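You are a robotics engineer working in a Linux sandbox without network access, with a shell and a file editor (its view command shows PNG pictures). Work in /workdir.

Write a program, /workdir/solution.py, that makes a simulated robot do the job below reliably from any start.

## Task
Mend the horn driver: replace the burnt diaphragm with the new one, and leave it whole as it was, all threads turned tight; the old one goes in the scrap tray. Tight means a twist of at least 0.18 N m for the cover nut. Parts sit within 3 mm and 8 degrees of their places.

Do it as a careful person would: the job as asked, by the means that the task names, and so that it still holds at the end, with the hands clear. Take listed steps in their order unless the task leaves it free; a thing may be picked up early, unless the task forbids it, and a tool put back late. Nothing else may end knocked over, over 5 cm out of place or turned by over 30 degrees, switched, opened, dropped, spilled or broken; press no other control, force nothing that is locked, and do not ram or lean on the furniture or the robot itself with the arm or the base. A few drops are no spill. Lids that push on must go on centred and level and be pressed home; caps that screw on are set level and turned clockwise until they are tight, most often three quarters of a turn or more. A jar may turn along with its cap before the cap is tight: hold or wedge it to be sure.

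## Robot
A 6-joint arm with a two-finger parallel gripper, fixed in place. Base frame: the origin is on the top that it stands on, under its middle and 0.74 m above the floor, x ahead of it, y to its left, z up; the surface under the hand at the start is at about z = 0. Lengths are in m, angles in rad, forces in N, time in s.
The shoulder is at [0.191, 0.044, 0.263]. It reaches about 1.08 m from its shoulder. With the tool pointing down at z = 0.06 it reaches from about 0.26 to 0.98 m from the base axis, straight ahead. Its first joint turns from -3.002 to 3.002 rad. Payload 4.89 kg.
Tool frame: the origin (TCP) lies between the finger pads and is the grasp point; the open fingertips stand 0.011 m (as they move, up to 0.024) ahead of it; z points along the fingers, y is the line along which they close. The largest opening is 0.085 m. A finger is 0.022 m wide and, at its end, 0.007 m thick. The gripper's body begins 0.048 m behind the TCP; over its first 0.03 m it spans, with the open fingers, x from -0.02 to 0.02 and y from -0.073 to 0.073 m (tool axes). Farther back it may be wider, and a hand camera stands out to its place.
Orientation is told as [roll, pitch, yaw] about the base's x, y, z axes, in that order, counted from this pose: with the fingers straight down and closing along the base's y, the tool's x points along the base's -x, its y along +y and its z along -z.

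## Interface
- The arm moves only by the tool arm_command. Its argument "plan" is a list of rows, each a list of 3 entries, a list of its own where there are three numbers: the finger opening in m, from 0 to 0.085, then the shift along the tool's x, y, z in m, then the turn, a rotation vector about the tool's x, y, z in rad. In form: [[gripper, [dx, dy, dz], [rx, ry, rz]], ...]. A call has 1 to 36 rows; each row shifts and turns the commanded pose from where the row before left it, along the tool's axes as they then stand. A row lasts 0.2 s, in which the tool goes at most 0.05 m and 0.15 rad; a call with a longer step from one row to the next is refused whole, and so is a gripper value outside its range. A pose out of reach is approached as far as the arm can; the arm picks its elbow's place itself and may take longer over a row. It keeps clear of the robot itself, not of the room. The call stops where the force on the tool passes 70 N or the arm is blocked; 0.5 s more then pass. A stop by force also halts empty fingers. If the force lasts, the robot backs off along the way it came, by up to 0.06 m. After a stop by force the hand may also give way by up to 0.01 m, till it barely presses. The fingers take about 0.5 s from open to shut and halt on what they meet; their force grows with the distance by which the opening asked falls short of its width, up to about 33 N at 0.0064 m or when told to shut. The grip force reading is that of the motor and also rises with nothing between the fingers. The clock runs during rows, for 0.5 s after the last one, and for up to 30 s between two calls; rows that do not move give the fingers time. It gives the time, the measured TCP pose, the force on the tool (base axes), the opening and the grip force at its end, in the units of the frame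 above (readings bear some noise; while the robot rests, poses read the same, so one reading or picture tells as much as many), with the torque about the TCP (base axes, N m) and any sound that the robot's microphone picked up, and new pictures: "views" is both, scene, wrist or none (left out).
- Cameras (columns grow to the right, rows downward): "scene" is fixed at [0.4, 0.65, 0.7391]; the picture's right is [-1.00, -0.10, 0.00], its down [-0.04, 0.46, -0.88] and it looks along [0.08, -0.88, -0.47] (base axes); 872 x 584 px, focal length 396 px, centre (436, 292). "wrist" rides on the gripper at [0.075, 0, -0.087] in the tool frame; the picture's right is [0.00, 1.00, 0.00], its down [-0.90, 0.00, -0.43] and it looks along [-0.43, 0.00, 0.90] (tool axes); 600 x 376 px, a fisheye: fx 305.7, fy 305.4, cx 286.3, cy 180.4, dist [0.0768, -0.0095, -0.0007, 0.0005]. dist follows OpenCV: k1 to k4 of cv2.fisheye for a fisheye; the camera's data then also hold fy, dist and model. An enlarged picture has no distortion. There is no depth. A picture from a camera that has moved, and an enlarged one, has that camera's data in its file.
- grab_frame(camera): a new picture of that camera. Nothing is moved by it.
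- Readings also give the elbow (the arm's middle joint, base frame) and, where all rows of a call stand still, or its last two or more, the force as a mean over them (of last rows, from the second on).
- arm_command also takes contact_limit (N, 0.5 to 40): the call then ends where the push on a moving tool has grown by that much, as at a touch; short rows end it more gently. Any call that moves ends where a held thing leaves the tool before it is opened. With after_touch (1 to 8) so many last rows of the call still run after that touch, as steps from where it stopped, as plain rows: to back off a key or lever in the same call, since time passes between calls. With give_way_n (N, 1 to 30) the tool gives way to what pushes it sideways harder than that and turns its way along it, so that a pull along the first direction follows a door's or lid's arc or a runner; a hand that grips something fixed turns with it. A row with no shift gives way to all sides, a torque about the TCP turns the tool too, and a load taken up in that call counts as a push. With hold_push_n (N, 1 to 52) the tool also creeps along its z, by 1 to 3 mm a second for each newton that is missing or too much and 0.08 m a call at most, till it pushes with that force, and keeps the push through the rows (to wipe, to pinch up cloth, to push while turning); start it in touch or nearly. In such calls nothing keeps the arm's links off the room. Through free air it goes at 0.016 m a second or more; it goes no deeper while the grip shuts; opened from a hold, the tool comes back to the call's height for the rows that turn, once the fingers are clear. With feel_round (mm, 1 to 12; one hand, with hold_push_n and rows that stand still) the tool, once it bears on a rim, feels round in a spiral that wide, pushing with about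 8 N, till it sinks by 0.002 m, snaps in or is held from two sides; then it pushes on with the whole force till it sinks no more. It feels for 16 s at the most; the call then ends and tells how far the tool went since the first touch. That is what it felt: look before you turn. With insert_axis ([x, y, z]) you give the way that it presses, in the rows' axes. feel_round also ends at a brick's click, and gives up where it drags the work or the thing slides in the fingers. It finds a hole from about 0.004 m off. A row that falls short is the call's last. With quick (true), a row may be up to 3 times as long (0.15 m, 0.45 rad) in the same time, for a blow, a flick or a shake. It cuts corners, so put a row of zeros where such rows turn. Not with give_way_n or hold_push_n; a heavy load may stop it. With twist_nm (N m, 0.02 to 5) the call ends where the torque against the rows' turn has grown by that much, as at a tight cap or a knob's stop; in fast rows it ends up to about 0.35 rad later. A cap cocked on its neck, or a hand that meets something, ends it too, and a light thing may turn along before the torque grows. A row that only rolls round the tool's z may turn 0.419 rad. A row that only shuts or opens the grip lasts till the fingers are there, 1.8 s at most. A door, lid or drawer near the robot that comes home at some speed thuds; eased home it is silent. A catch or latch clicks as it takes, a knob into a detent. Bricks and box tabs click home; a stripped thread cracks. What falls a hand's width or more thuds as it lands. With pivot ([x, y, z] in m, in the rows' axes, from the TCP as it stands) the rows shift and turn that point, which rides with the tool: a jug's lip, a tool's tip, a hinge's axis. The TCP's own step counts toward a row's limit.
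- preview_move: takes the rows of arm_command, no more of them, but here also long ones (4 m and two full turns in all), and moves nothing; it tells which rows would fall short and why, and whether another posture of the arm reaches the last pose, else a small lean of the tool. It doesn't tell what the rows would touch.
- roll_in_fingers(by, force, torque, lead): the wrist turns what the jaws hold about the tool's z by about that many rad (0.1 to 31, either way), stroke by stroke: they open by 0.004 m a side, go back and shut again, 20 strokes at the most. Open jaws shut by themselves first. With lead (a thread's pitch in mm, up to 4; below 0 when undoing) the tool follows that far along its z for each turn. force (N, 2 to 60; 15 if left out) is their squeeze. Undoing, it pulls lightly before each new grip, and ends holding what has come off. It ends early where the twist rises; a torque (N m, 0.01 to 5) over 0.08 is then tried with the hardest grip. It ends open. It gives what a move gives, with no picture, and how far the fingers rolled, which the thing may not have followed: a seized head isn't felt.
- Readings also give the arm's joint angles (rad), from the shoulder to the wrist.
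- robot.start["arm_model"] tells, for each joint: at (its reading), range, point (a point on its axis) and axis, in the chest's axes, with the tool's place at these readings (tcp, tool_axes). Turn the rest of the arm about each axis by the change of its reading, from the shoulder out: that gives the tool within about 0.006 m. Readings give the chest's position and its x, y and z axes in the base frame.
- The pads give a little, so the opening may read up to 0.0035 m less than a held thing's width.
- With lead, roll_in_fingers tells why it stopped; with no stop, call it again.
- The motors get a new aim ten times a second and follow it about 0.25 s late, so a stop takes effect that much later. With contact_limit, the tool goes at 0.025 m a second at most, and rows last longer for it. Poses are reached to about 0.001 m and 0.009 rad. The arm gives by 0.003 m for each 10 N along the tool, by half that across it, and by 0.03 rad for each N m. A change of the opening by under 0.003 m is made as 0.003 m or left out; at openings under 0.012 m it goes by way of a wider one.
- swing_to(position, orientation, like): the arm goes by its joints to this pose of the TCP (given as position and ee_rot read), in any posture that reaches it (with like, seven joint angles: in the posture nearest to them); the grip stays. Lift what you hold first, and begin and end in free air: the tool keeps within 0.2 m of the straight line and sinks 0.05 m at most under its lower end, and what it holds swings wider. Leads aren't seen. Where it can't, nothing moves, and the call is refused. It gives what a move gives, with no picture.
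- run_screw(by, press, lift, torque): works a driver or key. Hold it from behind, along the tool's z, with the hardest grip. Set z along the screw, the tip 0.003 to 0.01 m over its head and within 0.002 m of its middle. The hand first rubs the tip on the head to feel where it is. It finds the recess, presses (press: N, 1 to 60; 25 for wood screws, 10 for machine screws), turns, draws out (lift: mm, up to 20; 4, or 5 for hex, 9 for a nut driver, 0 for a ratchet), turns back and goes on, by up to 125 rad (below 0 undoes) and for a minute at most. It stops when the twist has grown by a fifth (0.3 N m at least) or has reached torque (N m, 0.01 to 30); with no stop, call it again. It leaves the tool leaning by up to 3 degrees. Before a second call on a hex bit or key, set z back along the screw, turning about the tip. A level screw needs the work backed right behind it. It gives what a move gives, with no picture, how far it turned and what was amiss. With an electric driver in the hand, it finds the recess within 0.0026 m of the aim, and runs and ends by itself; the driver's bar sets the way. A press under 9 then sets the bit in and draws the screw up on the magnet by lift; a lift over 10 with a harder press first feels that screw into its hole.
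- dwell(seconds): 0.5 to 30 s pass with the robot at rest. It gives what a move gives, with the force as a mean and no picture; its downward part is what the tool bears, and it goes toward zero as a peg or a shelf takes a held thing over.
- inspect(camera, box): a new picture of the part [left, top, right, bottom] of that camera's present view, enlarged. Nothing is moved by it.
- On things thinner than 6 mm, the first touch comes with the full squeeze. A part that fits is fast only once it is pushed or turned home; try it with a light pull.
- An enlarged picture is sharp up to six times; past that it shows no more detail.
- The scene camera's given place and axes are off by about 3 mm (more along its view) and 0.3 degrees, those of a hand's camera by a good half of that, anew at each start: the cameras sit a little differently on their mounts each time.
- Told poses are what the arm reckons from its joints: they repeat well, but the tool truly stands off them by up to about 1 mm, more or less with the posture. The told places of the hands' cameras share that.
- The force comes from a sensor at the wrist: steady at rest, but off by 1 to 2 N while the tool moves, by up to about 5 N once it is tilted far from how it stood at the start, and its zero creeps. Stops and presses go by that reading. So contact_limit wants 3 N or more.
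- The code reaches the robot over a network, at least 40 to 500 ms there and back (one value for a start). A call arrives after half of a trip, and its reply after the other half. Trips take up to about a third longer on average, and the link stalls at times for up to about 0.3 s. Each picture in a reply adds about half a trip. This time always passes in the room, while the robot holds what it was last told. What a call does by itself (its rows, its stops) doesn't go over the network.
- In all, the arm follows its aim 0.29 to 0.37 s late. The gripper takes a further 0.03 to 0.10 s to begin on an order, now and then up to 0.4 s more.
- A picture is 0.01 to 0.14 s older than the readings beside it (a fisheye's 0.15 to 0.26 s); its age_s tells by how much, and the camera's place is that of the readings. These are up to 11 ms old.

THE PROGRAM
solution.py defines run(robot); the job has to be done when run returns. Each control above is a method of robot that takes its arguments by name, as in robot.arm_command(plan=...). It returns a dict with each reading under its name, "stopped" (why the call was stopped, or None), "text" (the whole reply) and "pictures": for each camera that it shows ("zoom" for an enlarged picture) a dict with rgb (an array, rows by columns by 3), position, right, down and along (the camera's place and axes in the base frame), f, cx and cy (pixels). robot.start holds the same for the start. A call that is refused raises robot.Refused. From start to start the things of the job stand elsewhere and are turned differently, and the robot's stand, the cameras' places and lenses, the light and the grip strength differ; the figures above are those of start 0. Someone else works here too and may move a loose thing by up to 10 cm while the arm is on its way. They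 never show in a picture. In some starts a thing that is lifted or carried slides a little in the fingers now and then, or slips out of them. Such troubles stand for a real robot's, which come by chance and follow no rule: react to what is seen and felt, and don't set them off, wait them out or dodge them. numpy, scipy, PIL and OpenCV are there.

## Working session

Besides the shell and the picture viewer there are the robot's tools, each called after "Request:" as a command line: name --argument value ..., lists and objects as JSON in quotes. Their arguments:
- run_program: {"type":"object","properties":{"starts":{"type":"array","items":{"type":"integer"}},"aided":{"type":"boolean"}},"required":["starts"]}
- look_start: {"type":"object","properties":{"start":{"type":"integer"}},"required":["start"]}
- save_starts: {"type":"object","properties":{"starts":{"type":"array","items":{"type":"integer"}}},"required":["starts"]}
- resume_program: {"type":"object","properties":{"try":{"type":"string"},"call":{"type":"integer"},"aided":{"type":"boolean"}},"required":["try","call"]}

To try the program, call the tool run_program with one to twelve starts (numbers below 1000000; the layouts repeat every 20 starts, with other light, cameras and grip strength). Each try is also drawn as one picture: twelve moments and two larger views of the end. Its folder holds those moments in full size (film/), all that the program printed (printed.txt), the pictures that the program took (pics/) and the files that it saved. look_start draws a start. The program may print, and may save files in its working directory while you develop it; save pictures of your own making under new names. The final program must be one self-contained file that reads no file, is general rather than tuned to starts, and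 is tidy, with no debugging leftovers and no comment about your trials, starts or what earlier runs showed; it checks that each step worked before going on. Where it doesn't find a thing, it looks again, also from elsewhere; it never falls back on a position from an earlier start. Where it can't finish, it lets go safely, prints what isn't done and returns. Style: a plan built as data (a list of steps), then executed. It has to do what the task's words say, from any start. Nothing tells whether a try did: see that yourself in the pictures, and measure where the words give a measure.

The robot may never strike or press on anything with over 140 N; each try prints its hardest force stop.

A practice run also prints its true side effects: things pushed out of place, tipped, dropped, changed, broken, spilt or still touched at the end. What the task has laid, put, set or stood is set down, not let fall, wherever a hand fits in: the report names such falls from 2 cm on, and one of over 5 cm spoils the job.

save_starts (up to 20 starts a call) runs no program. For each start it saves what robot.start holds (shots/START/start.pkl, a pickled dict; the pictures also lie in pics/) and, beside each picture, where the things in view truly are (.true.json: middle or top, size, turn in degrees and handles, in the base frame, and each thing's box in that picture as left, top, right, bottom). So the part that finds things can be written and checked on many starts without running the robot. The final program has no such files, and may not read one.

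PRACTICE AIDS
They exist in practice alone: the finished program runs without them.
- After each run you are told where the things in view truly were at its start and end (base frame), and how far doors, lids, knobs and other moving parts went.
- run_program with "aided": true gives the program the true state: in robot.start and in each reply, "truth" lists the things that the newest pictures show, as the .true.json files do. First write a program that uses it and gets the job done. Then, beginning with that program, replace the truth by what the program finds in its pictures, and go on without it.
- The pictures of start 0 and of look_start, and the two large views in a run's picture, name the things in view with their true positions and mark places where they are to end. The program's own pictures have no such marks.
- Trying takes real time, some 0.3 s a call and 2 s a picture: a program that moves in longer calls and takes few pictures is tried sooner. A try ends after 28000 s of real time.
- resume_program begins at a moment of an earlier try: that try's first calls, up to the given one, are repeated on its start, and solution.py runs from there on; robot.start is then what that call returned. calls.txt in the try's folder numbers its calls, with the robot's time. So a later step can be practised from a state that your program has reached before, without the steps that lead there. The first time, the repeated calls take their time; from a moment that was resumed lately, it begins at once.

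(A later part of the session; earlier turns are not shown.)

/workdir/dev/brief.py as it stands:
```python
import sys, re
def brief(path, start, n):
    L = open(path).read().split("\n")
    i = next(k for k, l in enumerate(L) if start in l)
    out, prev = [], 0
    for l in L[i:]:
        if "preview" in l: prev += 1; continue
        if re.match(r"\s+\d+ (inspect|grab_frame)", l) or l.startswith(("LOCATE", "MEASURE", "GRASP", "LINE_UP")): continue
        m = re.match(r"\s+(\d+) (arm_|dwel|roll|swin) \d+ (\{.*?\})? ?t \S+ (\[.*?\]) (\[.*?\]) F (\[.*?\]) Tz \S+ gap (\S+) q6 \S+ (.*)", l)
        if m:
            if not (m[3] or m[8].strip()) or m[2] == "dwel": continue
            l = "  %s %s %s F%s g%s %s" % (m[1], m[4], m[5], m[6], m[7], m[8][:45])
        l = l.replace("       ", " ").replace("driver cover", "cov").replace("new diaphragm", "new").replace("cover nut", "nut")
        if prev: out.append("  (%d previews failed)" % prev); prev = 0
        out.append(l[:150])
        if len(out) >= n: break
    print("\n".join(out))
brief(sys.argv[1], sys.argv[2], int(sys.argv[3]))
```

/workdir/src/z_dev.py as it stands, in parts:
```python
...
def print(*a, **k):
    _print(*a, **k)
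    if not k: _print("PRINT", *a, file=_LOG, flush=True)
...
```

Request:
run_program --starts '[60,62,63,66,67,68,69,73,75,76,77,78]' --aided true

```text
start 60: the program ran to its end; ended at 1048 s after 371 calls; force stops 0; side effects: none; picture: runs/021_start60/film.png
truly, at the start (base frame, m): new diaphragm middle [0.446, -0.188, 0.009], turned -1.0 degrees; driver cover middle [0.389, -0.46, 0.052], turned 135.0 degrees; cover nut middle [0.366, -0.482, 0.06], turned 135.0 degrees; cover nut middle [0.437, -0.463, 0.06], turned 135.0 degrees; cover nut middle [0.385, -0.412, 0.06], turned 135.0 degrees; scrap top [0.62, -0.598, 0.004], turned 171.0 degrees; driver magnet middle [0.396, -0.453, 0.028], turned 135.0 degrees
truly, at the end (base frame, m): driver cover middle [0.388, -0.459, 0.052], turned 135.0 degrees; cover nut middle [0.366, -0.481, 0.06], turned 101.0 degrees; cover nut middle [0.436, -0.462, 0.06], turned 73.0 degrees; cover nut middle [0.385, -0.411, 0.06], turned 96.0 degrees; burnt diaphragm middle [0.619, -0.597, 0.013], turned 135.0 degrees; scrap top [0.62, -0.598, 0.004], turned 171.0 degrees; driver magnet middle [0.396, -0.451, 0.028], turned 135.0 degrees; driver leaflet middle [0.201, -0.703, 0.133], turned 148.0 degrees; scrap tray middle [0.62, -0.598, 0.015], turned 171.0 degrees
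The driver is mended and the burnt diaphragm is in the scrap tray.

start 62: the program ran to its end; ended at 1037 s after 404 calls; force stops 0; side effects: none; picture: runs/021_start62/film.png
truly, at the start (base frame, m): new diaphragm middle [0.559, -0.481, 0.009], turned -5.0 degrees; driver cover middle [0.46, -0.389, 0.052], turned 135.0 degrees; cover nut middle [0.437, -0.412, 0.06], turned 135.0 degrees; cover nut middle [0.507, -0.393, 0.06], turned 135.0 degrees; cover nut middle [0.456, -0.341, 0.06], turned 135.0 degrees; scrap top [0.656, -0.672, 0.004], turned 175.0 degrees; driver magnet middle [0.467, -0.382, 0.028], turned 135.0 degrees
truly, at the end (base frame, m): driver cover middle [0.458, -0.388, 0.052], turned 135.0 degrees; cover nut middle [0.436, -0.41, 0.06], turned 96.0 degrees; cover nut middle [0.506, -0.392, 0.06], turned 94.0 degrees; cover nut middle [0.455, -0.34, 0.06], turned 83.0 degrees; burnt diaphragm middle [0.655, -0.671, 0.013], turned 135.0 degrees; scrap top [0.656, -0.672, 0.004], turned 175.0 degrees; driver magnet middle [0.466, -0.381, 0.028], turned 135.0 degrees; driver leaflet middle [0.293, -0.697, 0.133], turned 139.0 degrees; scrap tray middle [0.656, -0.672, 0.015], turned 175.0 degrees
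fit the new diaphragm: the new diaphragm is not between the fingers
The driver is mended and the burnt diaphragm is in the scrap tray.

start 63: the program ran to its end; ended at 852 s after 361 calls; force stops 0; side effects: none; picture: runs/021_start63/film.png
truly, at the start (base frame, m): new diaphragm middle [0.31, -0.507, 0.009], turned -95.0 degrees; driver cover middle [0.2, -0.6, 0.052], turned -90.0 degrees; cover nut middle [0.232, -0.6, 0.06], turned -90.0 degrees; cover nut middle [0.169, -0.564, 0.06], turned -90.0 degrees; cover nut middle [0.169, -0.636, 0.06], turned -90.0 degrees; scrap top [0.195, -0.264, 0.004], turned -105.0 degrees; driver magnet middle [0.19, -0.6, 0.028], turned -90.0 degrees; scrap tray middle [0.195, -0.264, 0.015], turned -105.0 degrees
truly, at the end (base frame, m): driver cover middle [0.201, -0.6, 0.052], turned -89.0 degrees; cover nut middle [0.233, -0.599, 0.06], turned 31.0 degrees; cover nut middle [0.169, -0.564, 0.06], turned 27.0 degrees; cover nut middle [0.17, -0.637, 0.06], turned 33.0 degrees; burnt diaphragm middle [0.196, -0.264, 0.013], turned -90.0 degrees; scrap top [0.195, -0.264, 0.004], turned -105.0 degrees; driver magnet middle [0.191, -0.6, 0.028], turned -89.0 degrees; driver leaflet middle [0.525, -0.669, 0.133], turned -91.0 degrees; scrap tray middle [0.195, -0.264, 0.015], turned -105.0 degrees
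The driver is mended and the burnt diaphragm is in the scrap tray.

start 66: the program ran to its end; ended at 924 s after 386 calls; force stops 0; side effects: none; picture: runs/021_start66/film.png
truly, at the start (base frame, m): new diaphragm middle [0.091, -0.754, 0.009], turned 158.0 degrees; driver cover middle [0.25, -0.5, 0.052], turned -90.0 degrees; cover nut middle [0.282, -0.5, 0.06], turned -90.0 degrees; cover nut middle [0.219, -0.464, 0.06], turned -90.0 degrees; cover nut middle [0.219, -0.536, 0.06], turned -90.0 degrees; scrap top [0.188, -0.26, 0.004], turned -68.0 degrees; scrap tray middle [0.188, -0.26, 0.015], turned -68.0 degrees
truly, at the end (base frame, m): driver cover middle [0.249, -0.499, 0.052], turned -90.0 degrees; cover nut middle [0.282, -0.499, 0.06], turned 19.0 degrees; cover nut middle [0.219, -0.462, 0.06], turned 30.0 degrees; cover nut middle [0.218, -0.535, 0.06], turned 29.0 degrees; burnt diaphragm middle [0.188, -0.26, 0.013], turned -90.0 degrees; scrap top [0.188, -0.26, 0.004], turned -68.0 degrees; driver magnet middle [0.24, -0.499, 0.028], turned -90.0 degrees; scrap tray middle [0.188, -0.26, 0.015], turned -68.0 degrees; driver leaflet middle [0.542, -0.608, 0.133], turned -78.0 degrees
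The driver is mended and the burnt diaphragm is in the scrap tray.

start 67: the program ran to its end; ended at 871 s after 386 calls; force stops 0; side effects: none; picture: runs/021_start67/film.png
truly, at the start (base frame, m): new diaphragm middle [0.182, -0.768, 0.009], turned -65.0 degrees; driver cover middle [0.2, -0.55, 0.052], turned -90.0 degrees; cover nut middle [0.232, -0.55, 0.06], turned -90.0 degrees; cover nut middle [0.169, -0.514, 0.06], turned -90.0 degrees; cover nut middle [0.169, -0.586, 0.06], turned -90.0 degrees; scrap top [0.222, -0.304, 0.004], turned -88.0 degrees
truly, at the end (base frame, m): driver cover middle [0.2, -0.549, 0.052], turned -91.0 degrees; cover nut middle [0.232, -0.55, 0.06], turned 24.0 degrees; cover nut middle [0.169, -0.513, 0.06], turned 26.0 degrees; cover nut middle [0.169, -0.586, 0.06], turned 26.0 degrees; burnt diaphragm middle [0.223, -0.305, 0.013], turned -90.0 degrees; scrap top [0.222, -0.304, 0.004], turned -88.0 degrees; driver magnet middle [0.19, -0.549, 0.028], turned -90.0 degrees; scrap tray middle [0.222, -0.304, 0.015], turned -88.0 degrees; driver leaflet middle [0.529, -0.527, 0.133], turned -84.0 degrees
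The driver is mended and the burnt diaphragm is in the scrap tray.

start 68: the program ran to its end; ended at 873 s after 370 calls; force stops 0; side effects: none; picture: runs/021_start68/film.png
truly, at the start (base frame, m): new diaphragm middle [0.371, -0.533, 0.009], turned -37.0 degrees; driver cover middle [0.25, -0.55, 0.052], turned -90.0 degrees; cover nut middle [0.282, -0.55, 0.06], turned -90.0 degrees; cover nut middle [0.219, -0.514, 0.06], turned -90.0 degrees; cover nut middle [0.219, -0.586, 0.06], turned -90.0 degrees; scrap top [0.199, -0.303, 0.004], turned -102.0 degrees; driver magnet middle [0.24, -0.55, 0.028], turned -90.0 degrees; scrap tray middle [0.199, -0.303, 0.015], turned -102.0 degrees
truly, at the end (base frame, m): driver cover middle [0.25, -0.549, 0.052], turned -90.0 degrees; cover nut middle [0.282, -0.549, 0.06], turned 24.0 degrees; cover nut middle [0.219, -0.512, 0.06], turned 29.0 degrees; cover nut middle [0.219, -0.585, 0.06], turned 19.0 degrees; burnt diaphragm middle [0.198, -0.303, 0.013], turned -90.0 degrees; scrap top [0.199, -0.303, 0.004], turned -102.0 degrees; driver magnet middle [0.24, -0.549, 0.028], turned -90.0 degrees; scrap tray middle [0.199, -0.303, 0.015], turned -102.0 degrees; driver leaflet middle [0.574, -0.468, 0.133], turned -106.0 degrees
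The driver is mended and the burnt diaphragm is in the scrap tray.

start 69: the program ran to its end; ended at 971 s after 458 calls; force stops 0; side effects: none; picture: runs/021_start69/film.png
truly, at the start (base frame, m): new diaphragm middle [0.007, -0.593, 0.009], turned 4.0 degrees; driver cover middle [0.2, -0.55, 0.052], turned -90.0 degrees; cover nut middle [0.232, -0.55, 0.06], turned -90.0 degrees; cover nut middle [0.169, -0.514, 0.06], turned -90.0 degrees; cover nut middle [0.169, -0.586, 0.06], turned -90.0 degrees; scrap top [0.292, -0.263, 0.004], turned -115.0 degrees; driver leaflet middle [0.518, -0.411, 0.133], turned -99.0 degrees; scrap tray middle [0.292, -0.263, 0.015], turned -115.0 degrees; parts bin middle [0.56, 0.01, 0.063], turned -86.0 degrees
truly, at the end (base frame, m): driver cover middle [0.199, -0.55, 0.052], turned -90.0 degrees; cover nut middle [0.231, -0.55, 0.06], turned 26.0 degrees; cover nut middle [0.169, -0.513, 0.06], turned 26.0 degrees; cover nut middle [0.168, -0.586, 0.06], turned 105.0 degrees; burnt diaphragm middle [0.291, -0.263, 0.013], turned -90.0 degrees; scrap top [0.292, -0.263, 0.004], turned -115.0 degrees; driver magnet middle [0.189, -0.55, 0.028], turned -91.0 degrees; driver leaflet middle [0.518, -0.411, 0.133], turned -99.0 degrees; scrap tray middle [0.292, -0.263, 0.015], turned -115.0 degrees
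unscrew nut 2: the part left the fingers
screw nut 2 on tight: the part left the fingers
The driver is mended and the burnt diaphragm is in the scrap tray.

start 73: the program ran to its end; ended at 1244 s after 932 calls; force stops 0; side effects: none; picture: runs/021_start73/film.png
truly, at the start (base frame, m): new diaphragm middle [0.333, -0.3, 0.009], turned 27.0 degrees; driver cover middle [0.495, -0.141, 0.052], turned -45.0 degrees; cover nut middle [0.518, -0.119, 0.06], turned -45.0 degrees; cover nut middle [0.447, -0.137, 0.06], turned -45.0 degrees; cover nut middle [0.499, -0.189, 0.06], turned -45.0 degrees; scrap top [0.318, 0.114, 0.004], turned -8.0 degrees; driver magnet middle [0.488, -0.148, 0.028], turned -45.0 degrees
truly, at the end (base frame, m): driver cover middle [0.494, -0.14, 0.052], turned -45.0 degrees; cover nut middle [0.517, -0.117, 0.06], turned 76.0 degrees; cover nut middle [0.447, -0.137, 0.06], turned 69.0 degrees; cover nut middle [0.498, -0.188, 0.06], turned 65.0 degrees; burnt diaphragm middle [0.318, 0.113, 0.013], turned -51.0 degrees; scrap top [0.318, 0.114, 0.004], turned -8.0 degrees; driver magnet middle [0.487, -0.147, 0.028], turned -45.0 degrees; driver leaflet middle [0.64, 0.167, 0.133], turned -58.0 degrees; scrap tray middle [0.318, 0.114, 0.015], turned -8.0 degrees
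screw nut 1 on tight: a pose is out of reach
screw nut 1 on tight: a pose is out of reach
screw nut 1 on tight: the nut 1 sits askew in the fingers
The driver is mended and the burnt diaphragm is in the scrap tray.

start 75: the program ran to its end; ended at 191 s after 102 calls; force stops 0; side effects: none; picture: runs/021_start75/film.png
truly, at the start (base frame, m): new diaphragm middle [0.19, -0.827, 0.009], turned 22.0 degrees; driver cover middle [0.2, -0.6, 0.052], turned -90.0 degrees; cover nut middle [0.232, -0.6, 0.06], turned -90.0 degrees; cover nut middle [0.169, -0.564, 0.06], turned -90.0 degrees; cover nut middle [0.169, -0.636, 0.06], turned -90.0 degrees; scrap top [0.282, -0.349, 0.004], turned -61.0 degrees; driver magnet middle [0.19, -0.6, 0.028], turned -90.0 degrees
truly, at the end (base frame, m): new diaphragm middle [0.19, -0.827, 0.009], turned 22.0 degrees; driver cover middle [0.2, -0.6, 0.052], turned -90.0 degrees; cover nut middle [0.232, -0.6, 0.06], turned -90.0 degrees; cover nut middle [0.169, -0.564, 0.06], turned -90.0 degrees; cover nut middle [0.169, -0.636, 0.06], turned -90.0 degrees; scrap top [0.282, -0.349, 0.004], turned -61.0 degrees; driver magnet middle [0.19, -0.6, 0.028], turned -90.0 degrees; driver leaflet middle [0.469, -0.682, 0.133], turned -84.0 degrees
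measure the driver: the looks at the driver do not agree
measure the driver: the looks at the driver do not agree
measure the driver: the looks at the driver do not agree
measure the driver: the looks at the driver do not agree
measure the driver: the looks at the driver do not agree
measure the driver: the looks at the driver do not agree
Not done: measure the driver; unscrew nut 1; unscrew nut 2; unscrew nut 3; lift off the cover; lift off the clamp ring; put the burnt diaphragm in the scrap tray; fit the new diaphragm; put the clamp ring back; put the cover back; screw nut 1 on tight; screw nut 2 on tight; screw nut 3 on tight; look the work over.

start 76: the program ran to its end; ended at 1019 s after 389 calls; force stops 0; side effects: none; picture: runs/021_start76/film.png
truly, at the start (base frame, m): new diaphragm middle [0.247, 0.578, 0.009], turned -69.0 degrees; driver cover middle [0.15, 0.6, 0.052], turned -90.0 degrees; cover nut middle [0.182, 0.6, 0.06], turned -90.0 degrees; cover nut middle [0.119, 0.636, 0.06], turned -90.0 degrees; cover nut middle [0.119, 0.564, 0.06], turned -90.0 degrees; scrap top [0.106, 0.826, 0.004], turned -125.0 degrees
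truly, at the end (base frame, m): driver cover middle [0.15, 0.6, 0.052], turned -89.0 degrees; cover nut middle [0.181, 0.6, 0.06], turned -117.0 degrees; cover nut middle [0.118, 0.636, 0.06], turned -127.0 degrees; cover nut middle [0.119, 0.563, 0.06], turned -126.0 degrees; burnt diaphragm middle [0.106, 0.827, 0.013], turned -90.0 degrees; scrap top [0.106, 0.827, 0.004], turned -125.0 degrees; driver magnet middle [0.139, 0.599, 0.028], turned -89.0 degrees; driver leaflet middle [0.402, 0.503, 0.133], turned -90.0 degrees; scrap tray middle [0.106, 0.827, 0.015], turned -125.0 degrees
The driver is mended and the burnt diaphragm is in the scrap tray.

start 77: the program ran to its end; ended at 1848 s after 876 calls; force stops 0; side effects: none; picture: runs/021_start77/film.png
truly, at the start (base frame, m): new diaphragm middle [0.309, -0.699, 0.009], turned 1.0 degrees; driver cover middle [0.25, -0.55, 0.052], turned -90.0 degrees; cover nut middle [0.282, -0.55, 0.06], turned -90.0 degrees; cover nut middle [0.219, -0.514, 0.06], turned -90.0 degrees; cover nut middle [0.219, -0.586, 0.06], turned -90.0 degrees; scrap top [0.284, -0.207, 0.004], turned -114.0 degrees; driver magnet middle [0.24, -0.55, 0.028], turned -90.0 degrees; scrap tray middle [0.284, -0.207, 0.015], turned -114.0 degrees; driver leaflet middle [0.54, -0.653, 0.133], turned -85.0 degrees
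truly, at the end (base frame, m): new diaphragm middle [0.309, -0.699, 0.009], turned 1.0 degrees; clamp ring middle [0.26, -0.4, 0.005], turned -90.0 degrees; driver cover middle [0.09, -0.481, 0.012], turned -90.0 degrees; cover nut middle [0.21, -0.68, 0.016], turned 109.0 degrees; cover nut middle [0.181, -0.43, 0.016], turned 107.0 degrees; cover nut middle [0.14, -0.641, 0.016], turned 110.0 degrees; burnt diaphragm middle [0.284, -0.206, 0.013], turned -90.0 degrees; scrap top [0.284, -0.207, 0.004], turned -114.0 degrees
put the burnt diaphragm in the scrap tray: the burnt diaphragm was not found
put the burnt diaphragm in the scrap tray: the burnt diaphragm was not found
put the burnt diaphragm in the scrap tray: the burnt diaphragm was not found
put the burnt diaphragm in the scrap tray: the burnt diaphragm was not found
put the burnt diaphragm in the scrap tray: the burnt diaphragm was not found
put the burnt diaphragm in the scrap tray: the burnt diaphragm was not found
Not done: put the burnt diaphragm in the scrap tray; fit the new diaphragm; put the clamp ring back; put the cover back; screw nut 1 on tight; screw nut 2 on tight; screw nut 3 on tight; look the work over.

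start 78: the program ran to its end; ended at 1031 s after 393 calls; force stops 0; side effects: none; picture: runs/021_start78/film.png
truly, at the start (base frame, m): new diaphragm middle [0.191, -0.313, 0.009], turned -85.0 degrees; driver cover middle [0.2, -0.5, 0.052], turned -90.0 degrees; cover nut middle [0.232, -0.5, 0.06], turned -90.0 degrees; cover nut middle [0.169, -0.464, 0.06], turned -90.0 degrees; cover nut middle [0.169, -0.536, 0.06], turned -90.0 degrees; scrap top [0.368, -0.293, 0.004], turned -76.0 degrees; driver magnet middle [0.19, -0.5, 0.028], turned -90.0 degrees; scrap tray middle [0.368, -0.293, 0.015], turned -76.0 degrees; driver leaflet middle [0.49, -0.634, 0.133], turned -99.0 degrees
truly, at the end (base frame, m): driver cover middle [0.2, -0.5, 0.052], turned -90.0 degrees; cover nut middle [0.232, -0.499, 0.06], turned 22.0 degrees; cover nut middle [0.169, -0.463, 0.06], turned 23.0 degrees; cover nut middle [0.169, -0.535, 0.06], turned 29.0 degrees; burnt diaphragm middle [0.367, -0.294, 0.013], turned -90.0 degrees; scrap top [0.368, -0.293, 0.004], turned -76.0 degrees; driver magnet middle [0.19, -0.499, 0.028], turned -90.0 degrees; driver leaflet middle [0.49, -0.634, 0.133], turned -99.0 degrees; scrap tray middle [0.368, -0.293, 0.015], turned -76.0 degrees
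The driver is mended and the burnt diaphragm is in the scrap tray.
```

```bash
cd /workdir; sed -n 1,75p runs/021_start75/log.txt | cut -c1-200; ls runs/021_start75/pics | head -30
```

```text
===== find the driver 0.0
       search driver magnet (0.1931 -0.6042 0.0000 yaw -179.8 tilt 0.0) e0.73 b0.80 a1.00 
       search driver magnet (0.1947 -0.6029 0.0000 yaw 179.9 tilt 0.0) e0.71 b0.78 a0.96 
   1 arm_ 1  t 6.0 [-0.0467, -0.5585, 0.3602] [0.0, 0.0, -0.002] F [0.3, 0.8, -0.5] Tz -0.01 gap 0.0851 q6 -1.995 
HUNT driver  
   4 arm_ 16  t 10.4 [0.1931, -0.6039, 0.3599] [0.0, 0.0, 0.005] F [0.12, 0.5, -0.54] Tz 0.0 gap 0.0851 q6 -1.576 
   5 grab_frame
       search driver magnet (0.1935 -0.6022 0.0000 yaw -179.8 tilt 0.0) e0.83 b0.95 a1.00 TRUE [0.19, -0.6] foot 0.0 yaw -180.0 tilt 0
   6 inspect
       search driver magnet (0.1937 -0.6019 0.0000 yaw 179.9 tilt 0.0) e0.95 b1.00 a1.00 TRUE [0.19, -0.6] foot 0.0 yaw -180.0 tilt 0
===== find the tray, the new diaphragm and room on the table 10.4
   8 arm_ 4  t 16.2 [0.1943, -0.6021, 0.3599] [0.0, 0.0, -0.002] F [-1.0, 0.76, -0.58] Tz 0.01 gap 0.0851 q6 -1.569 
   9 grab_frame
       search scrap tray (0.2864 -0.3541 0.0000 yaw 119.5 tilt 0.0) e0.92 b1.00 a1.00 TRUE [0.282, -0.349] foot 0.0 yaw -151.0 tilt 0
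   10 inspect
       search scrap tray (0.2875 -0.3513 0.0000 yaw 119.4 tilt 0.0) e0.95 b1.00 a1.00 TRUE [0.282, -0.349] foot 0.0 yaw -151.0 tilt 0
       search new diaphragm (0.1937 -0.8301 0.0000 yaw -68.3 tilt 0.0) e0.67 b0.85 a0.93 TRUE [0.19, -0.827] foot 0.0 yaw -68.0 tilt 0
   11 inspect
       search new diaphragm (0.1940 -0.8301 0.0000 yaw -68.1 tilt 0.0) e0.96 b0.96 a1.00 TRUE [0.19, -0.827] foot 0.0 yaw -68.0 tilt 0
   13 arm_ 36  t 28.8 [0.1939, -0.6022, 0.3596] [0.002, -0.005, 2.089] F [-0.73, 0.48, -1.2] Tz 0.01 gap 0.0851 q6 2.623 
   14 grab_frame
   16 arm_ 21  t 34.1 [0.194, -0.6021, 0.3599] [0.0, -0.002, -2.094] F [0.01, 0.89, -0.5] Tz 0.01 gap 0.0851 q6 0.525 
   17 grab_frame
===== measure the driver 34.1
   19 arm_ 18  t 38.7 [0.1939, -0.6164, 0.17] [-0.003, -0.002, -3.142] F [-0.49, 0.43, -0.51] Tz 0.02 gap 0.0851 q6 1.571 
   20 inspect
   22 arm_ 17  t 43.1 [0.1941, -0.5868, 0.1154] [0.005, 0.002, -1.574] F [-0.54, 0.52, -0.43] Tz 0.01 gap 0.0851 q6 0.002 
   23 inspect
   25 arm_ 16  t 47.3 [0.1932, -0.6018, 0.1347] [0.002, 0.0, -0.003] F [-0.15, 0.58, -0.6] Tz 0.01 gap 0.0851 q6 -1.569 
   26 inspect
       search driver magnet (0.1932 -0.6015 0.0000 yaw 179.9 tilt 0.0) e0.88 b0.90 a0.97 TRUE [0.19, -0.6] foot 0.0 yaw -180.0 tilt 0
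HUNT driver  
   28 arm_ 9  t 51.2 [0.1935, -0.6014, 0.3602] [-0.004, 0.0, -0.004] F [-0.43, 0.54, -0.02] Tz 0.0 gap 0.0851 q6 -1.567 
   29 grab_frame
       search driver magnet (0.1937 -0.6021 0.0000 yaw 179.8 tilt 0.0) e0.83 b0.92 a1.00 TRUE [0.19, -0.6] foot 0.0 yaw -180.0 tilt 0
   30 inspect
       search driver magnet (0.1939 -0.6018 0.0000 yaw 179.9 tilt 0.0) e0.95 b1.00 a1.00 TRUE [0.19, -0.6] foot 0.0 yaw -180.0 tilt 0
PRINT measure the driver: the looks at the driver do not agree
LET_GO
   31 arm_ 5  t 57.0 [0.1933, -0.6015, 0.4007] [-0.005, 0.0, -0.004] F [-0.5, -0.1, -1.0] Tz -0.01 gap 0.0851 q6 -1.567 
   33 arm_ 36  t 65.0 [0.1942, -0.6166, 0.1696] [0.0, 0.0, 3.14] F [-0.54, 0.06, -1.02] Tz 0.03 gap 0.0851 q6 1.573 
   34 inspect
   36 arm_ 17  t 69.4 [0.1939, -0.5863, 0.115] [0.003, -0.004, -1.574] F [-0.66, 0.24, -0.47] Tz 0.02 gap 0.0851 q6 0.002 
   37 inspect
   39 arm_ 16  t 73.6 [0.1945, -0.6016, 0.1346] [0.002, 0.002, 0.0] F [-0.11, 0.29, -0.57] Tz 0.03 gap 0.0851 q6 -1.569 
   40 inspect
       search driver magnet (0.1934 -0.6015 0.0000 yaw 179.9 tilt 0.0) e0.87 b0.90 a0.96 TRUE [0.19, -0.6] foot 0.0 yaw -180.0 tilt 0
HUNT driver  
   42 arm_ 9  t 77.7 [0.1944, -0.6016, 0.3601] [0.002, 0.002, 0.0] F [-0.18, 0.73, -0.14] Tz 0.01 gap 0.0851 q6 -1.569 
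   43 grab_frame
       search driver magnet (0.1939 -0.6022 0.0000 yaw 179.9 tilt 0.0) e0.83 b0.92 a1.00 TRUE [0.19, -0.6] foot 0.0 yaw -180.0 tilt 0
   44 inspect
       search driver magnet (0.1939 -0.6019 0.0000 yaw 179.9 tilt 0.0) e0.96 b1.00 a1.00 TRUE [0.19, -0.6] foot 0.0 yaw -180.0 tilt 0
PRINT measure the driver: the looks at the driver do not agree
LET_GO
   45 arm_ 6  t 83.8 [0.1944, -0.6018, 0.3996] [0.0, 0.002, 0.0] F [-0.8, 0.7, -0.7] Tz 0.0 gap 0.0851 q6 -1.569 
   47 arm_ 36  t 91.9 [0.1938, -0.6168, 0.1701] [-0.002, 0.003, 3.138] F [-0.49, -0.41, -1.01] Tz 0.04 gap 0.0851 q6 1.573 
   48 inspect
   50 arm_ 17  t 96.4 [0.1938, -0.5866, 0.1149] [0.0, -0.002, -1.577] F [-0.48, 0.17, -0.66] Tz 0.01 gap 0.0851 q6 0.007 
   51 inspect
   53 arm_ 16  t 100.6 [0.1941, -0.6027, 0.1346] [0.002, -0.002, -0.003] F [-0.61, 0.67, -0.51] Tz 0.01 gap 0.0851 q6 -1.567 
   54 inspect
       search driver magnet (0.1932 -0.6015 0.0000 yaw 179.9 tilt 0.0) e0.88 b0.90 a0.97 TRUE [0.19, -0.6] foot 0.0 yaw -180.0 tilt 0
HUNT driver  
   56 arm_ 9  t 104.8 [0.1943, -0.6017, 0.3605] [0.002, -0.002, -0.003] F [-0.72, 0.62, -0.44] Tz 0.01 gap 0.0851 q6 -1.567 
   57 grab_frame
       search driver magnet (0.1937 -0.6023 0.0000 yaw 179.9 tilt 0.0) e0.83 b0.90 a1.00 TRUE [0.19, -0.6] foot 0.0 yaw -180.0 tilt 0
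   58 inspect
       search driver magnet (0.1938 -0.6021 0.0000 yaw 179.9 tilt 0.0) e0.96 b1.00 a1.00 TRUE [0.19, -0.6] foot 0.0 yaw -180.0 tilt 0
PRINT measure the driver: the looks at the driver do not agree
LET_GO
   59 arm_ 6  t 110.8 [0.1941, -0.6016, 0.4002] [0.002, -0.002, -0.003] F [0.0, 0.8, -0.7] Tz -0.01 gap 0.0851 q6 -1.567 
   61 arm_ 36  t 118.8 [0.1934, -0.6175, 0.1699] [-0.002, -0.002, 3.142] F [-0.52, -0.05, -0.7] Tz 0.03 gap 0.0851 q6 1.571 
   62 inspect
   64 arm_ 17  t 123.2 [0.1934, -0.5875, 0.1152] [-0.002, -0.005, -1.574] F [-0.21, -0.03, -0.43] Tz 0.03 gap 0.0851 q6 0.003 
000_scene.json
000_scene.png
000_wrist.json
000_wrist.png
006_wrist.json
006_wrist.png
007_zoom.json
007_zoom.png
011_wrist.json
011_wrist.png
012_zoom.json
012_zoom.png
013_zoom.json
013_zoom.png
018_wrist.json
018_wrist.png
022_wrist.json
022_wrist.png
025_zoom.json
025_zoom.png
029_zoom.json
029_zoom.png
032_zoom.json
032_zoom.png
036_wrist.json
036_wrist.png
037_zoom.json
037_zoom.png
043_zoom.json
043_zoom.png
```

```bash
cd /workdir; python3 dev/brief.py runs/021_start77/log.txt "===== put the burnt" 60
```

```text
===== put the burnt diaphragm in the scrap tray 373.4
VISIT scrap tray
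 track scrap tray (0.2832 -0.2061 0.0000 yaw -113.8 tilt 0.0) e0.94 b1.00 a0.94 TRUE [0.284, -0.207] foot 0.0 yaw -204.0 tilt 0
VISIT driver
 track driver magnet (0.2399 -0.5492 0.0000 yaw -179.9 tilt 0.0) e0.93 b1.00 a0.83 TRUE [0.24, -0.55] foot 0.0 yaw -180.0 tilt 0
 track burnt diaphragm (0.2397 -0.5493 0.0406 yaw 180.0 tilt 0.3) e0.93 b0.95 a1.00 TRUE [0.24, -0.55] foot 0.04 yaw -180.0 tilt 0
   -> True (0.2398 -0.5493 0.0400 yaw 180.0 tilt 0.0)
PICK burnt diaphragm
   -> (0.2398 -0.5493 0.0630 yaw 180.0 tilt 0.0)
  153 [0.2405, -0.5497, 0.063] [0.003, -0.004, 0.007] F[-1.0, 0.0, 0.3] g0.0576 
  155 [0.2404, -0.5492, 0.0871] [0.002, -0.004, 0.007] F[-1.7, 0.1, -0.6] g0.0476 
LOWER scrap tray  0.036
 track scrap tray (0.2829 -0.2061 0.0000 yaw -113.8 tilt 0.0) e0.78 b0.74 a0.97 TRUE [0.284, -0.207] foot 0.0 yaw -204.0 tilt 0
 track burnt diaphragm (0.2834 -0.2056 0.0398 yaw 180.0 tilt 0.5) e0.85 b0.95 a1.00 TRUE [0.284, -0.206] foot 0.039 yaw -180.0 tilt 0
   in hand (0.0009 -0.0006 -0.0224 yaw -0.4 tilt 0.2)
  160 [0.2845, -0.2062, 0.0265] [0.0, -0.005, 0.007] F[-0.4, 0.1, 0.1] g0.0476 stopped in row 20: the force on the tool chan
   rest height 0.0001
RELEASE
   -> (0.2835 -0.2056 0.0271 yaw -0.0 tilt 0.5)
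 track burnt diaphragm (0.2840 -0.2055 0.0040 yaw 180.0 tilt 0.3) e0.92 b0.00 a1.00 TRUE [0.284, -0.206] foot 0.004 yaw -180.0 tilt 0
   -> False (0.2837 -0.2056 0.0041 yaw 180.0 tilt 0.5)
RUMMAGE burnt diaphragm 
 search burnt diaphragm (0.2839 -0.2053 0.0045 yaw 180.0 tilt 0.5) e0.84 b0.00 a1.00 TRUE [0.284, -0.206] foot 0.004 yaw -180.0 tilt 0
 search burnt diaphragm (0.2840 -0.2054 0.0144 yaw 179.9 tilt 179.5) e0.82 b0.00 a1.00 TRUE [0.284, -0.206] foot 0.004 yaw -180.0 tilt 0
 search burnt diaphragm (0.3113 -0.1560 0.0130 yaw 3.6 tilt 83.0) e0.64 b0.00 a0.30 TRUE [0.284, -0.206] foot 0.004 yaw -180.0 tilt 0
   -> False (0.2837 -0.2056 0.0041 yaw 180.0 tilt 0.5)
RUMMAGE burnt diaphragm 
 track driver magnet (0.2398 -0.5487 0.0000 yaw -179.6 tilt 0.0) e0.99 b1.00 a0.88 TRUE [0.24, -0.55] foot 0.0 yaw -180.0 tilt 0
 search burnt diaphragm (0.1969 -0.5797 0.0160 yaw 103.2 tilt 66.9) e0.40 b0.00 a1.00 
 search burnt diaphragm (0.2912 -0.6608 0.0253 yaw 56.9 tilt 123.3) e0.43 b0.00 a1.00 
 search burnt diaphragm (0.2179 -0.5057 0.0262 yaw -47.1 tilt 103.2) e0.59 b0.00 a0.75 
   -> False (0.2837 -0.2056 0.0041 yaw 180.0 tilt 0.5)
HUNT burnt diaphragm  
 search burnt diaphragm (0.2849 -0.2060 0.0000 yaw -180.0 tilt 0.0) e0.59 b0.50 a1.00 TRUE [0.284, -0.206] foot 0.004 yaw -180.0 tilt 0
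 search burnt diaphragm (0.2832 -0.2060 0.0180 yaw -52.3 tilt 180.0) e0.66 b0.40 a1.00 TRUE [0.284, -0.206] foot 0.004 yaw -180.0 tilt 0
 search burnt diaphragm (0.2425 -0.1826 0.0240 yaw 152.6 tilt 90.0) e0.86 b0.00 a0.31 TRUE [0.284, -0.206] foot 0.004 yaw -180.0 tilt 0
 search burnt diaphragm (0.2841 -0.2058 0.0146 yaw 180.0 tilt 179.6) e0.73 b0.12 a1.00 TRUE [0.284, -0.206] foot 0.004 yaw -180.0 tilt 0
 search burnt diaphragm (0.2848 -0.2059 0.0000 yaw -180.0 tilt 0.0) e0.88 b0.21 a1.00 TRUE [0.284, -0.206] foot 0.004 yaw -180.0 tilt 0
 search burnt diaphragm (0.2395 -0.1697 0.0217 yaw -88.2 tilt 87.6) e0.63 b0.00 a0.25 TRUE [0.284, -0.206] foot 0.004 yaw -180.0 tilt 0
 search burnt diaphragm (0.1030 -0.2463 0.0000 yaw 11.7 tilt 0.0) e0.06 b0.00 a1.00 TRUE [0.284, -0.206] foot 0.004 yaw -180.0 tilt 0
 search burnt diaphragm (0.1069 -0.2454 0.0180 yaw 24.8 tilt 180.0) e0.07 b0.00 a1.00 TRUE [0.284, -0.206] foot 0.004 yaw -180.0 tilt 0
 search burnt diaphragm (0.1030 -0.2309 0.0240 yaw 100.7 tilt 90.0) e0.38 b0.00 a0.75 TRUE [0.284, -0.206] foot 0.004 yaw -180.0 tilt 0
 search burnt diaphragm (0.0920 -0.2275 0.0261 yaw -12.3 tilt 90.4) e0.46 b0.00 a0.69 TRUE [0.284, -0.206] foot 0.004 yaw -180.0 tilt 0
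 search burnt diaphragm (0.4252 -0.4691 0.0267 yaw 75.7 tilt 95.3) e0.49 b0.00 a0.75 TRUE [0.284, -0.206] foot 0.004 yaw -180.0 tilt 0
 search burnt diaphragm (0.3403 -0.2840 0.0195 yaw -44.4 tilt 77.1) e0.03 b0.00 a1.00 TRUE [0.284, -0.206] foot 0.004 yaw -180.0 tilt 0
 search burnt diaphragm (0.2864 -0.2047 0.0000 yaw -179.6 tilt 0.0) e0.58 b0.94 a1.00 TRUE [0.284, -0.206] foot 0.004 yaw -180.0 tilt 0
 search burnt diaphragm (0.2831 -0.2066 0.0180 yaw -50.7 tilt 180.0) e0.66 b0.91 a1.00 TRUE [0.284, -0.206] foot 0.004 yaw -180.0 tilt 0
 search burnt diaphragm (0.2879 -0.2034 0.0240 yaw -153.4 tilt 90.0) e0.66 b0.78 a0.00 TRUE [0.284, -0.206] foot 0.004 yaw -180.0 tilt 0
 search burnt diaphragm (0.2841 -0.2056 0.0154 yaw -60.0 tilt 179.7) e0.68 b0.95 a1.00 TRUE [0.284, -0.206] foot 0.004 yaw -180.0 tilt 0
 search burnt diaphragm (0.2862 -0.2044 0.0000 yaw 179.7 tilt 0.0) e0.85 b0.96 a1.00 TRUE [0.284, -0.206] foot 0.004 yaw -180.0 tilt 0
 search burnt diaphragm (0.2897 -0.2127 0.0174 yaw 166.3 tilt 71.6) e0.33 b1.00 a0.00 TRUE [0.284, -0.206] foot 0.004 yaw -180.0 tilt 0
 search burnt diaphragm (0.2844 -0.2033 0.0000 yaw -178.6 tilt 0.0) e0.58 b0.39 a1.00 TRUE [0.284, -0.206] foot 0.004 yaw -180.0 tilt 0
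 search burnt diaphragm (0.2843 -0.2068 0.0180 yaw 71.3 tilt 180.0) e0.67 b0.26 a1.00 TRUE [0.284, -0.206] foot 0.004 yaw -180.0 tilt 0
 search burnt diaphragm (0.3406 -0.2092 0.0240 yaw -12.3 tilt 90.0) e0.73 b0.00 a0.50 TRUE [0.284, -0.206] foot 0.004 yaw -180.0 tilt 0
 search burnt diaphragm (0.2840 -0.2060 0.0157 yaw -180.0 tilt 179.8) e0.78 b0.18 a1.00 TRUE [0.284, -0.206] foot 0.004 yaw -180.0 tilt 0
 search burnt diaphragm (0.2837 -0.2031 0.0000 yaw 179.7 tilt 0.0) e0.86 b0.36 a1.00 TRUE [0.284, -0.206] foot 0.004 yaw -180.0 tilt 0
 search burnt diaphragm (0.3373 -0.2157 0.0249 yaw 89.3 tilt 93.6) e0.71 b0.02 a0.69 TRUE [0.284, -0.206] foot 0.004 yaw -180.0 tilt 0
 search burnt diaphragm (0.2977 -0.2563 0.0000 yaw 43.5 tilt 0.0) e0.30 b0.01 a0.96 TRUE [0.284, -0.206] foot 0.004 yaw -180.0 tilt 0
 search burnt diaphragm (0.2978 -0.2558 0.0180 yaw 163.5 tilt 180.0) e0.30 b0.00 a1.00 TRUE [0.284, -0.206] foot 0.004 yaw -180.0 tilt 0
 search burnt diaphragm (0.3428 -0.1662 0.0240 yaw 63.4 tilt 90.0) e0.68 b0.00 a0.63 TRUE [0.284, -0.206] foot 0.004 yaw -180.0 tilt 0
```

```bash
cd /workdir; cat /tmp/grid.py; ls runs/021_start77/pics/*.png | sed -n 28,46p; grep -n "inspect\|grab" runs/021_start77/log.txt | sed -n 26,40p | tr '\n' ' '
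```

```text
import sys,cv2,numpy as np
out=sys.argv[1];n=int(sys.argv[2]);w=int(sys.argv[3]);fs=sys.argv[4:]
L=[]
for f in fs:
    im=cv2.imread(f);h=int(w*float(__import__("os").environ.get("AR",0.67)))
    s=min(w/im.shape[1],h/im.shape[0]);im=cv2.resize(im,None,fx=s,fy=s,interpolation=cv2.INTER_AREA if s<1 else cv2.INTER_CUBIC)
    c=np.zeros((h,w,3),np.uint8);c[:im.shape[0],:im.shape[1]]=im[:h,:w]
    cv2.putText(c,'/'.join(f.split('/')[-3:])[-40:],(3,14),0,0.45,(0,255,255),1);L.append(c)
while len(L)%n:L.append(np.zeros_like(L[0]))
cv2.imwrite(out,np.vstack([np.hstack(L[i:i+n]) for i in range(0,len(L),n)]))
runs/021_start77/pics/152_zoom.png
runs/021_start77/pics/158_zoom.png
runs/021_start77/pics/161_zoom.png
runs/021_start77/pics/162_zoom.png
runs/021_start77/pics/171_zoom.png
runs/021_start77/pics/176_zoom.png
runs/021_start77/pics/180_zoom.png
runs/021_start77/pics/183_zoom.png
runs/021_start77/pics/184_zoom.png
runs/021_start77/pics/193_zoom.png
runs/021_start77/pics/194_zoom.png
runs/021_start77/pics/199_zoom.png
runs/021_start77/pics/202_zoom.png
runs/021_start77/pics/206_zoom.png
runs/021_start77/pics/209_zoom.png
runs/021_start77/pics/210_zoom.png
runs/021_start77/pics/214_zoom.png
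runs/021_start77/pics/217_wrist.png
runs/021_start77/pics/218_zoom.png
202:   121 inspect 214:   126 inspect 222:   129 inspect 224:   130 inspect 239:   138 inspect 251:   143 inspect 257:   146 inspect 263:   149 inspect 265:   150 inspect 277:   158 inspect 280:   159 inspect 292:   164 inspect 297:   167 inspect 299:   170 inspect 306:   173 inspect 
```

```bash
cd /workdir; AR=1 python3 /tmp/grid.py /tmp/g75.png 3 500 runs/021_start75/pics/{025,029,032}_zoom.png
```

```text
(no output)
```

View /tmp/g75.png

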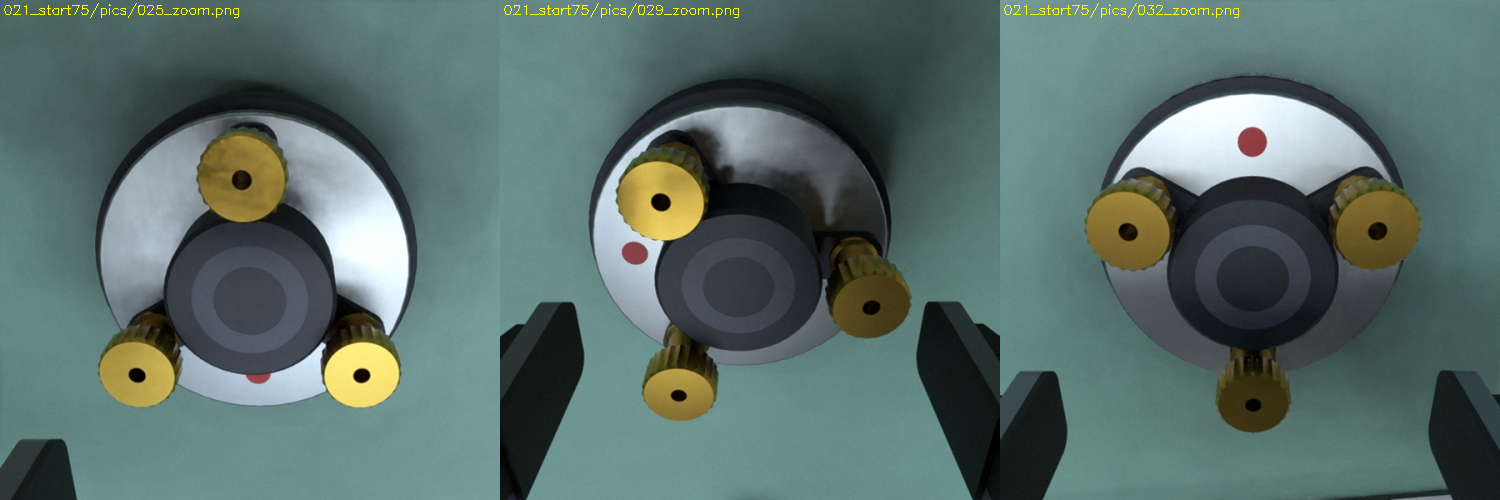

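```bash
cd /workdir; AR=1 python3 /tmp/grid.py /tmp/g77.png 4 400 runs/021_start77/pics/{176,180,184,193,194,199,202,206}_zoom.png
```

```text
(no output)
```

View /tmp/g77.png

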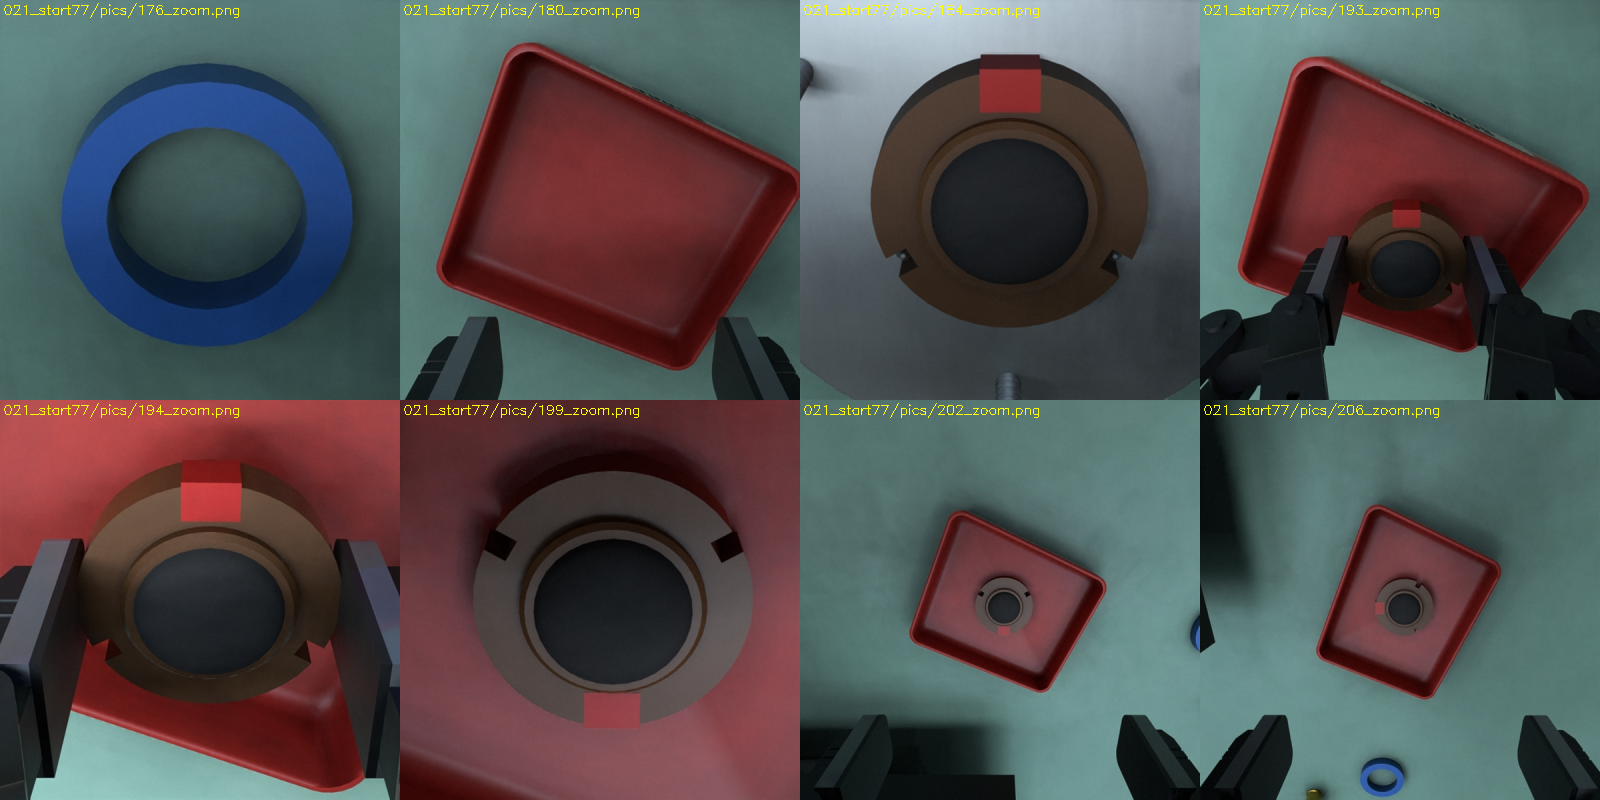

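```bash
cd /workdir; cat > dev/margins.py <<'E'
import re,glob,sys,numpy as np,collections
D=collections.defaultdict(list)
for f in sorted(glob.glob("runs/0*/log.txt")):
    if int(f[5:8])<int(sys.argv[1]): continue
    ctx=""
    for l in open(f):
        if re.match(r"[A-Z_]+ ?",l): ctx=l.split()[0]
        m=re.match(r"\s+(track|search) (.*?) \((\S+) (\S+) (\S+) yaw (\S+) tilt (\S+)\) e(\S+) b(\S+) a(\S+) TRUE \[(\S+), (\S+)\] foot (\S+) yaw (\S+) tilt (\S+)",l)
        if not m: continue
        x,y,z,yaw,tilt,e,b,a,tx,ty,tz,tyaw,tt=[float(v) for v in m.groups()[2:]]
        tol=0.013 if "cover"==m[2].split()[-1] else 0.006
        ok=np.hypot(x-tx,y-ty)<tol and abs(tilt-tt)<10 and abs(z-tz)<0.006
        if m[1]=="track": D[(m[2],"held" if ctx=="LINE_UP" else "held base" if ctx=="LOWER" else "free",ok)].append((e,b,a,f[5:-8]))
for k in sorted(D):
    v=np.array([r[:3] for r in D[k]])
    if k[2]: print(k,len(v),"e",np.percentile(v[:,0],[0,5,50]).round(2),"b",np.percentile(v[:,1],[0,5,50]).round(2),sorted(D[k],key=lambda r:r[1])[0])
    else: print("   WRONG",k,len(v),"e",np.sort(v[:,0])[::-1][:8], sorted(D[k],key=lambda r:-r[0])[0])
E
python3 dev/margins.py 15
```

```text
   WRONG ('burnt diaphragm', 'free', False) 3 e [0.83 0.78 0.19] (0.83, 0.96, 1.0, '018_start42')
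('burnt diaphragm', 'free', True) 70 e [0.74 0.82 0.92] b [0.   0.95 0.95] (0.92, 0.0, 1.0, '021_start77')
('burnt diaphragm', 'held', True) 25 e [0.68 0.71 0.81] b [0.9  0.94 0.95] (0.86, 0.9, 1.0, '021_start73')
   WRONG ('clamp ring', 'free', np.False_) 15 e [0.96 0.96 0.96 0.96 0.95 0.95 0.95 0.94] (0.96, 1.0, 1.0, '018_start51')
('clamp ring', 'free', True) 83 e [0.86 0.9  0.96] b [1. 1. 1.] (0.97, 1.0, 1.0, '015_start20')
   WRONG ('clamp ring', 'held', False) 8 e [0.93 0.86 0.84 0.84 0.84 0.83 0.83 0.64] (0.93, 0.96, 1.0, '017_start1')
('clamp ring', 'held', True) 55 e [0.68 0.7  0.84] b [1. 1. 1.] (0.94, 1.0, 0.94, '017_start1')
   WRONG ('cover nut', 'free', False) 18 e [0.87 0.74 0.47 0.46 0.45 0.33 0.3  0.27] (0.87, 1.0, 1.0, '018_start45')
('cover nut', 'free', True) 428 e [0.59 0.7  0.92] b [0.83 1.   1.  ] (0.59, 0.83, 0.42, '018_start42')
   WRONG ('cover nut', 'held', False) 1 e [0.63] (0.63, 1.0, 0.88, '018_start42')
('cover nut', 'held', True) 239 e [0.67 0.77 0.87] b [0.96 1.   1.  ] (0.75, 0.96, 1.0, '019_start42')
   WRONG ('driver cover', 'free', np.False_) 1 e [0.25] (0.25, 0.0, 0.53, '018_start47')
('driver cover', 'free', True) 128 e [0.5  0.66 0.76] b [0.67 0.99 1.  ] (0.5, 0.67, 0.49, '015_start31')
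('driver cover', 'held', True) 79 e [0.45 0.56 0.67] b [0.92 1.   1.  ] (0.69, 0.92, 0.81, '021_start77')
   WRONG ('driver magnet', 'free', np.False_) 4 e [0.25 0.14 0.13 0.06] (0.25, 1.0, 0.59, '018_start42')
('driver magnet', 'free', True) 460 e [0.51 0.7  0.85] b [0.33 0.9  0.95] (0.51, 0.33, 0.46, '019_start45')
('driver magnet', 'held base', True) 129 e [0.51 0.57 0.76] b [0.36 0.66 0.94] (0.63, 0.36, 0.79, '018_start50')
   WRONG ('new diaphragm', 'free', np.False_) 3 e [-0. -0.  0.] (0.0, 0.0, 0.92, '015_start22')
('new diaphragm', 'free', True) 62 e [0.66 0.82 0.92] b [0.48 0.95 0.95] (0.66, 0.48, 1.0, '020_start45')
('new diaphragm', 'held', True) 43 e [0.71 0.74 0.81] b [0.95 0.95 0.95] (0.86, 0.95, 0.0, '017_start1')
('scrap tray', 'free', True) 51 e [0.81 0.86 0.92] b [0.91 0.94 1.  ] (0.86, 0.91, 0.94, '018_start45')
('scrap tray', 'held base', True) 26 e [0.67 0.68 0.74] b [0.58 0.58 0.7 ] (0.74, 0.58, 0.94, '021_start68')
```

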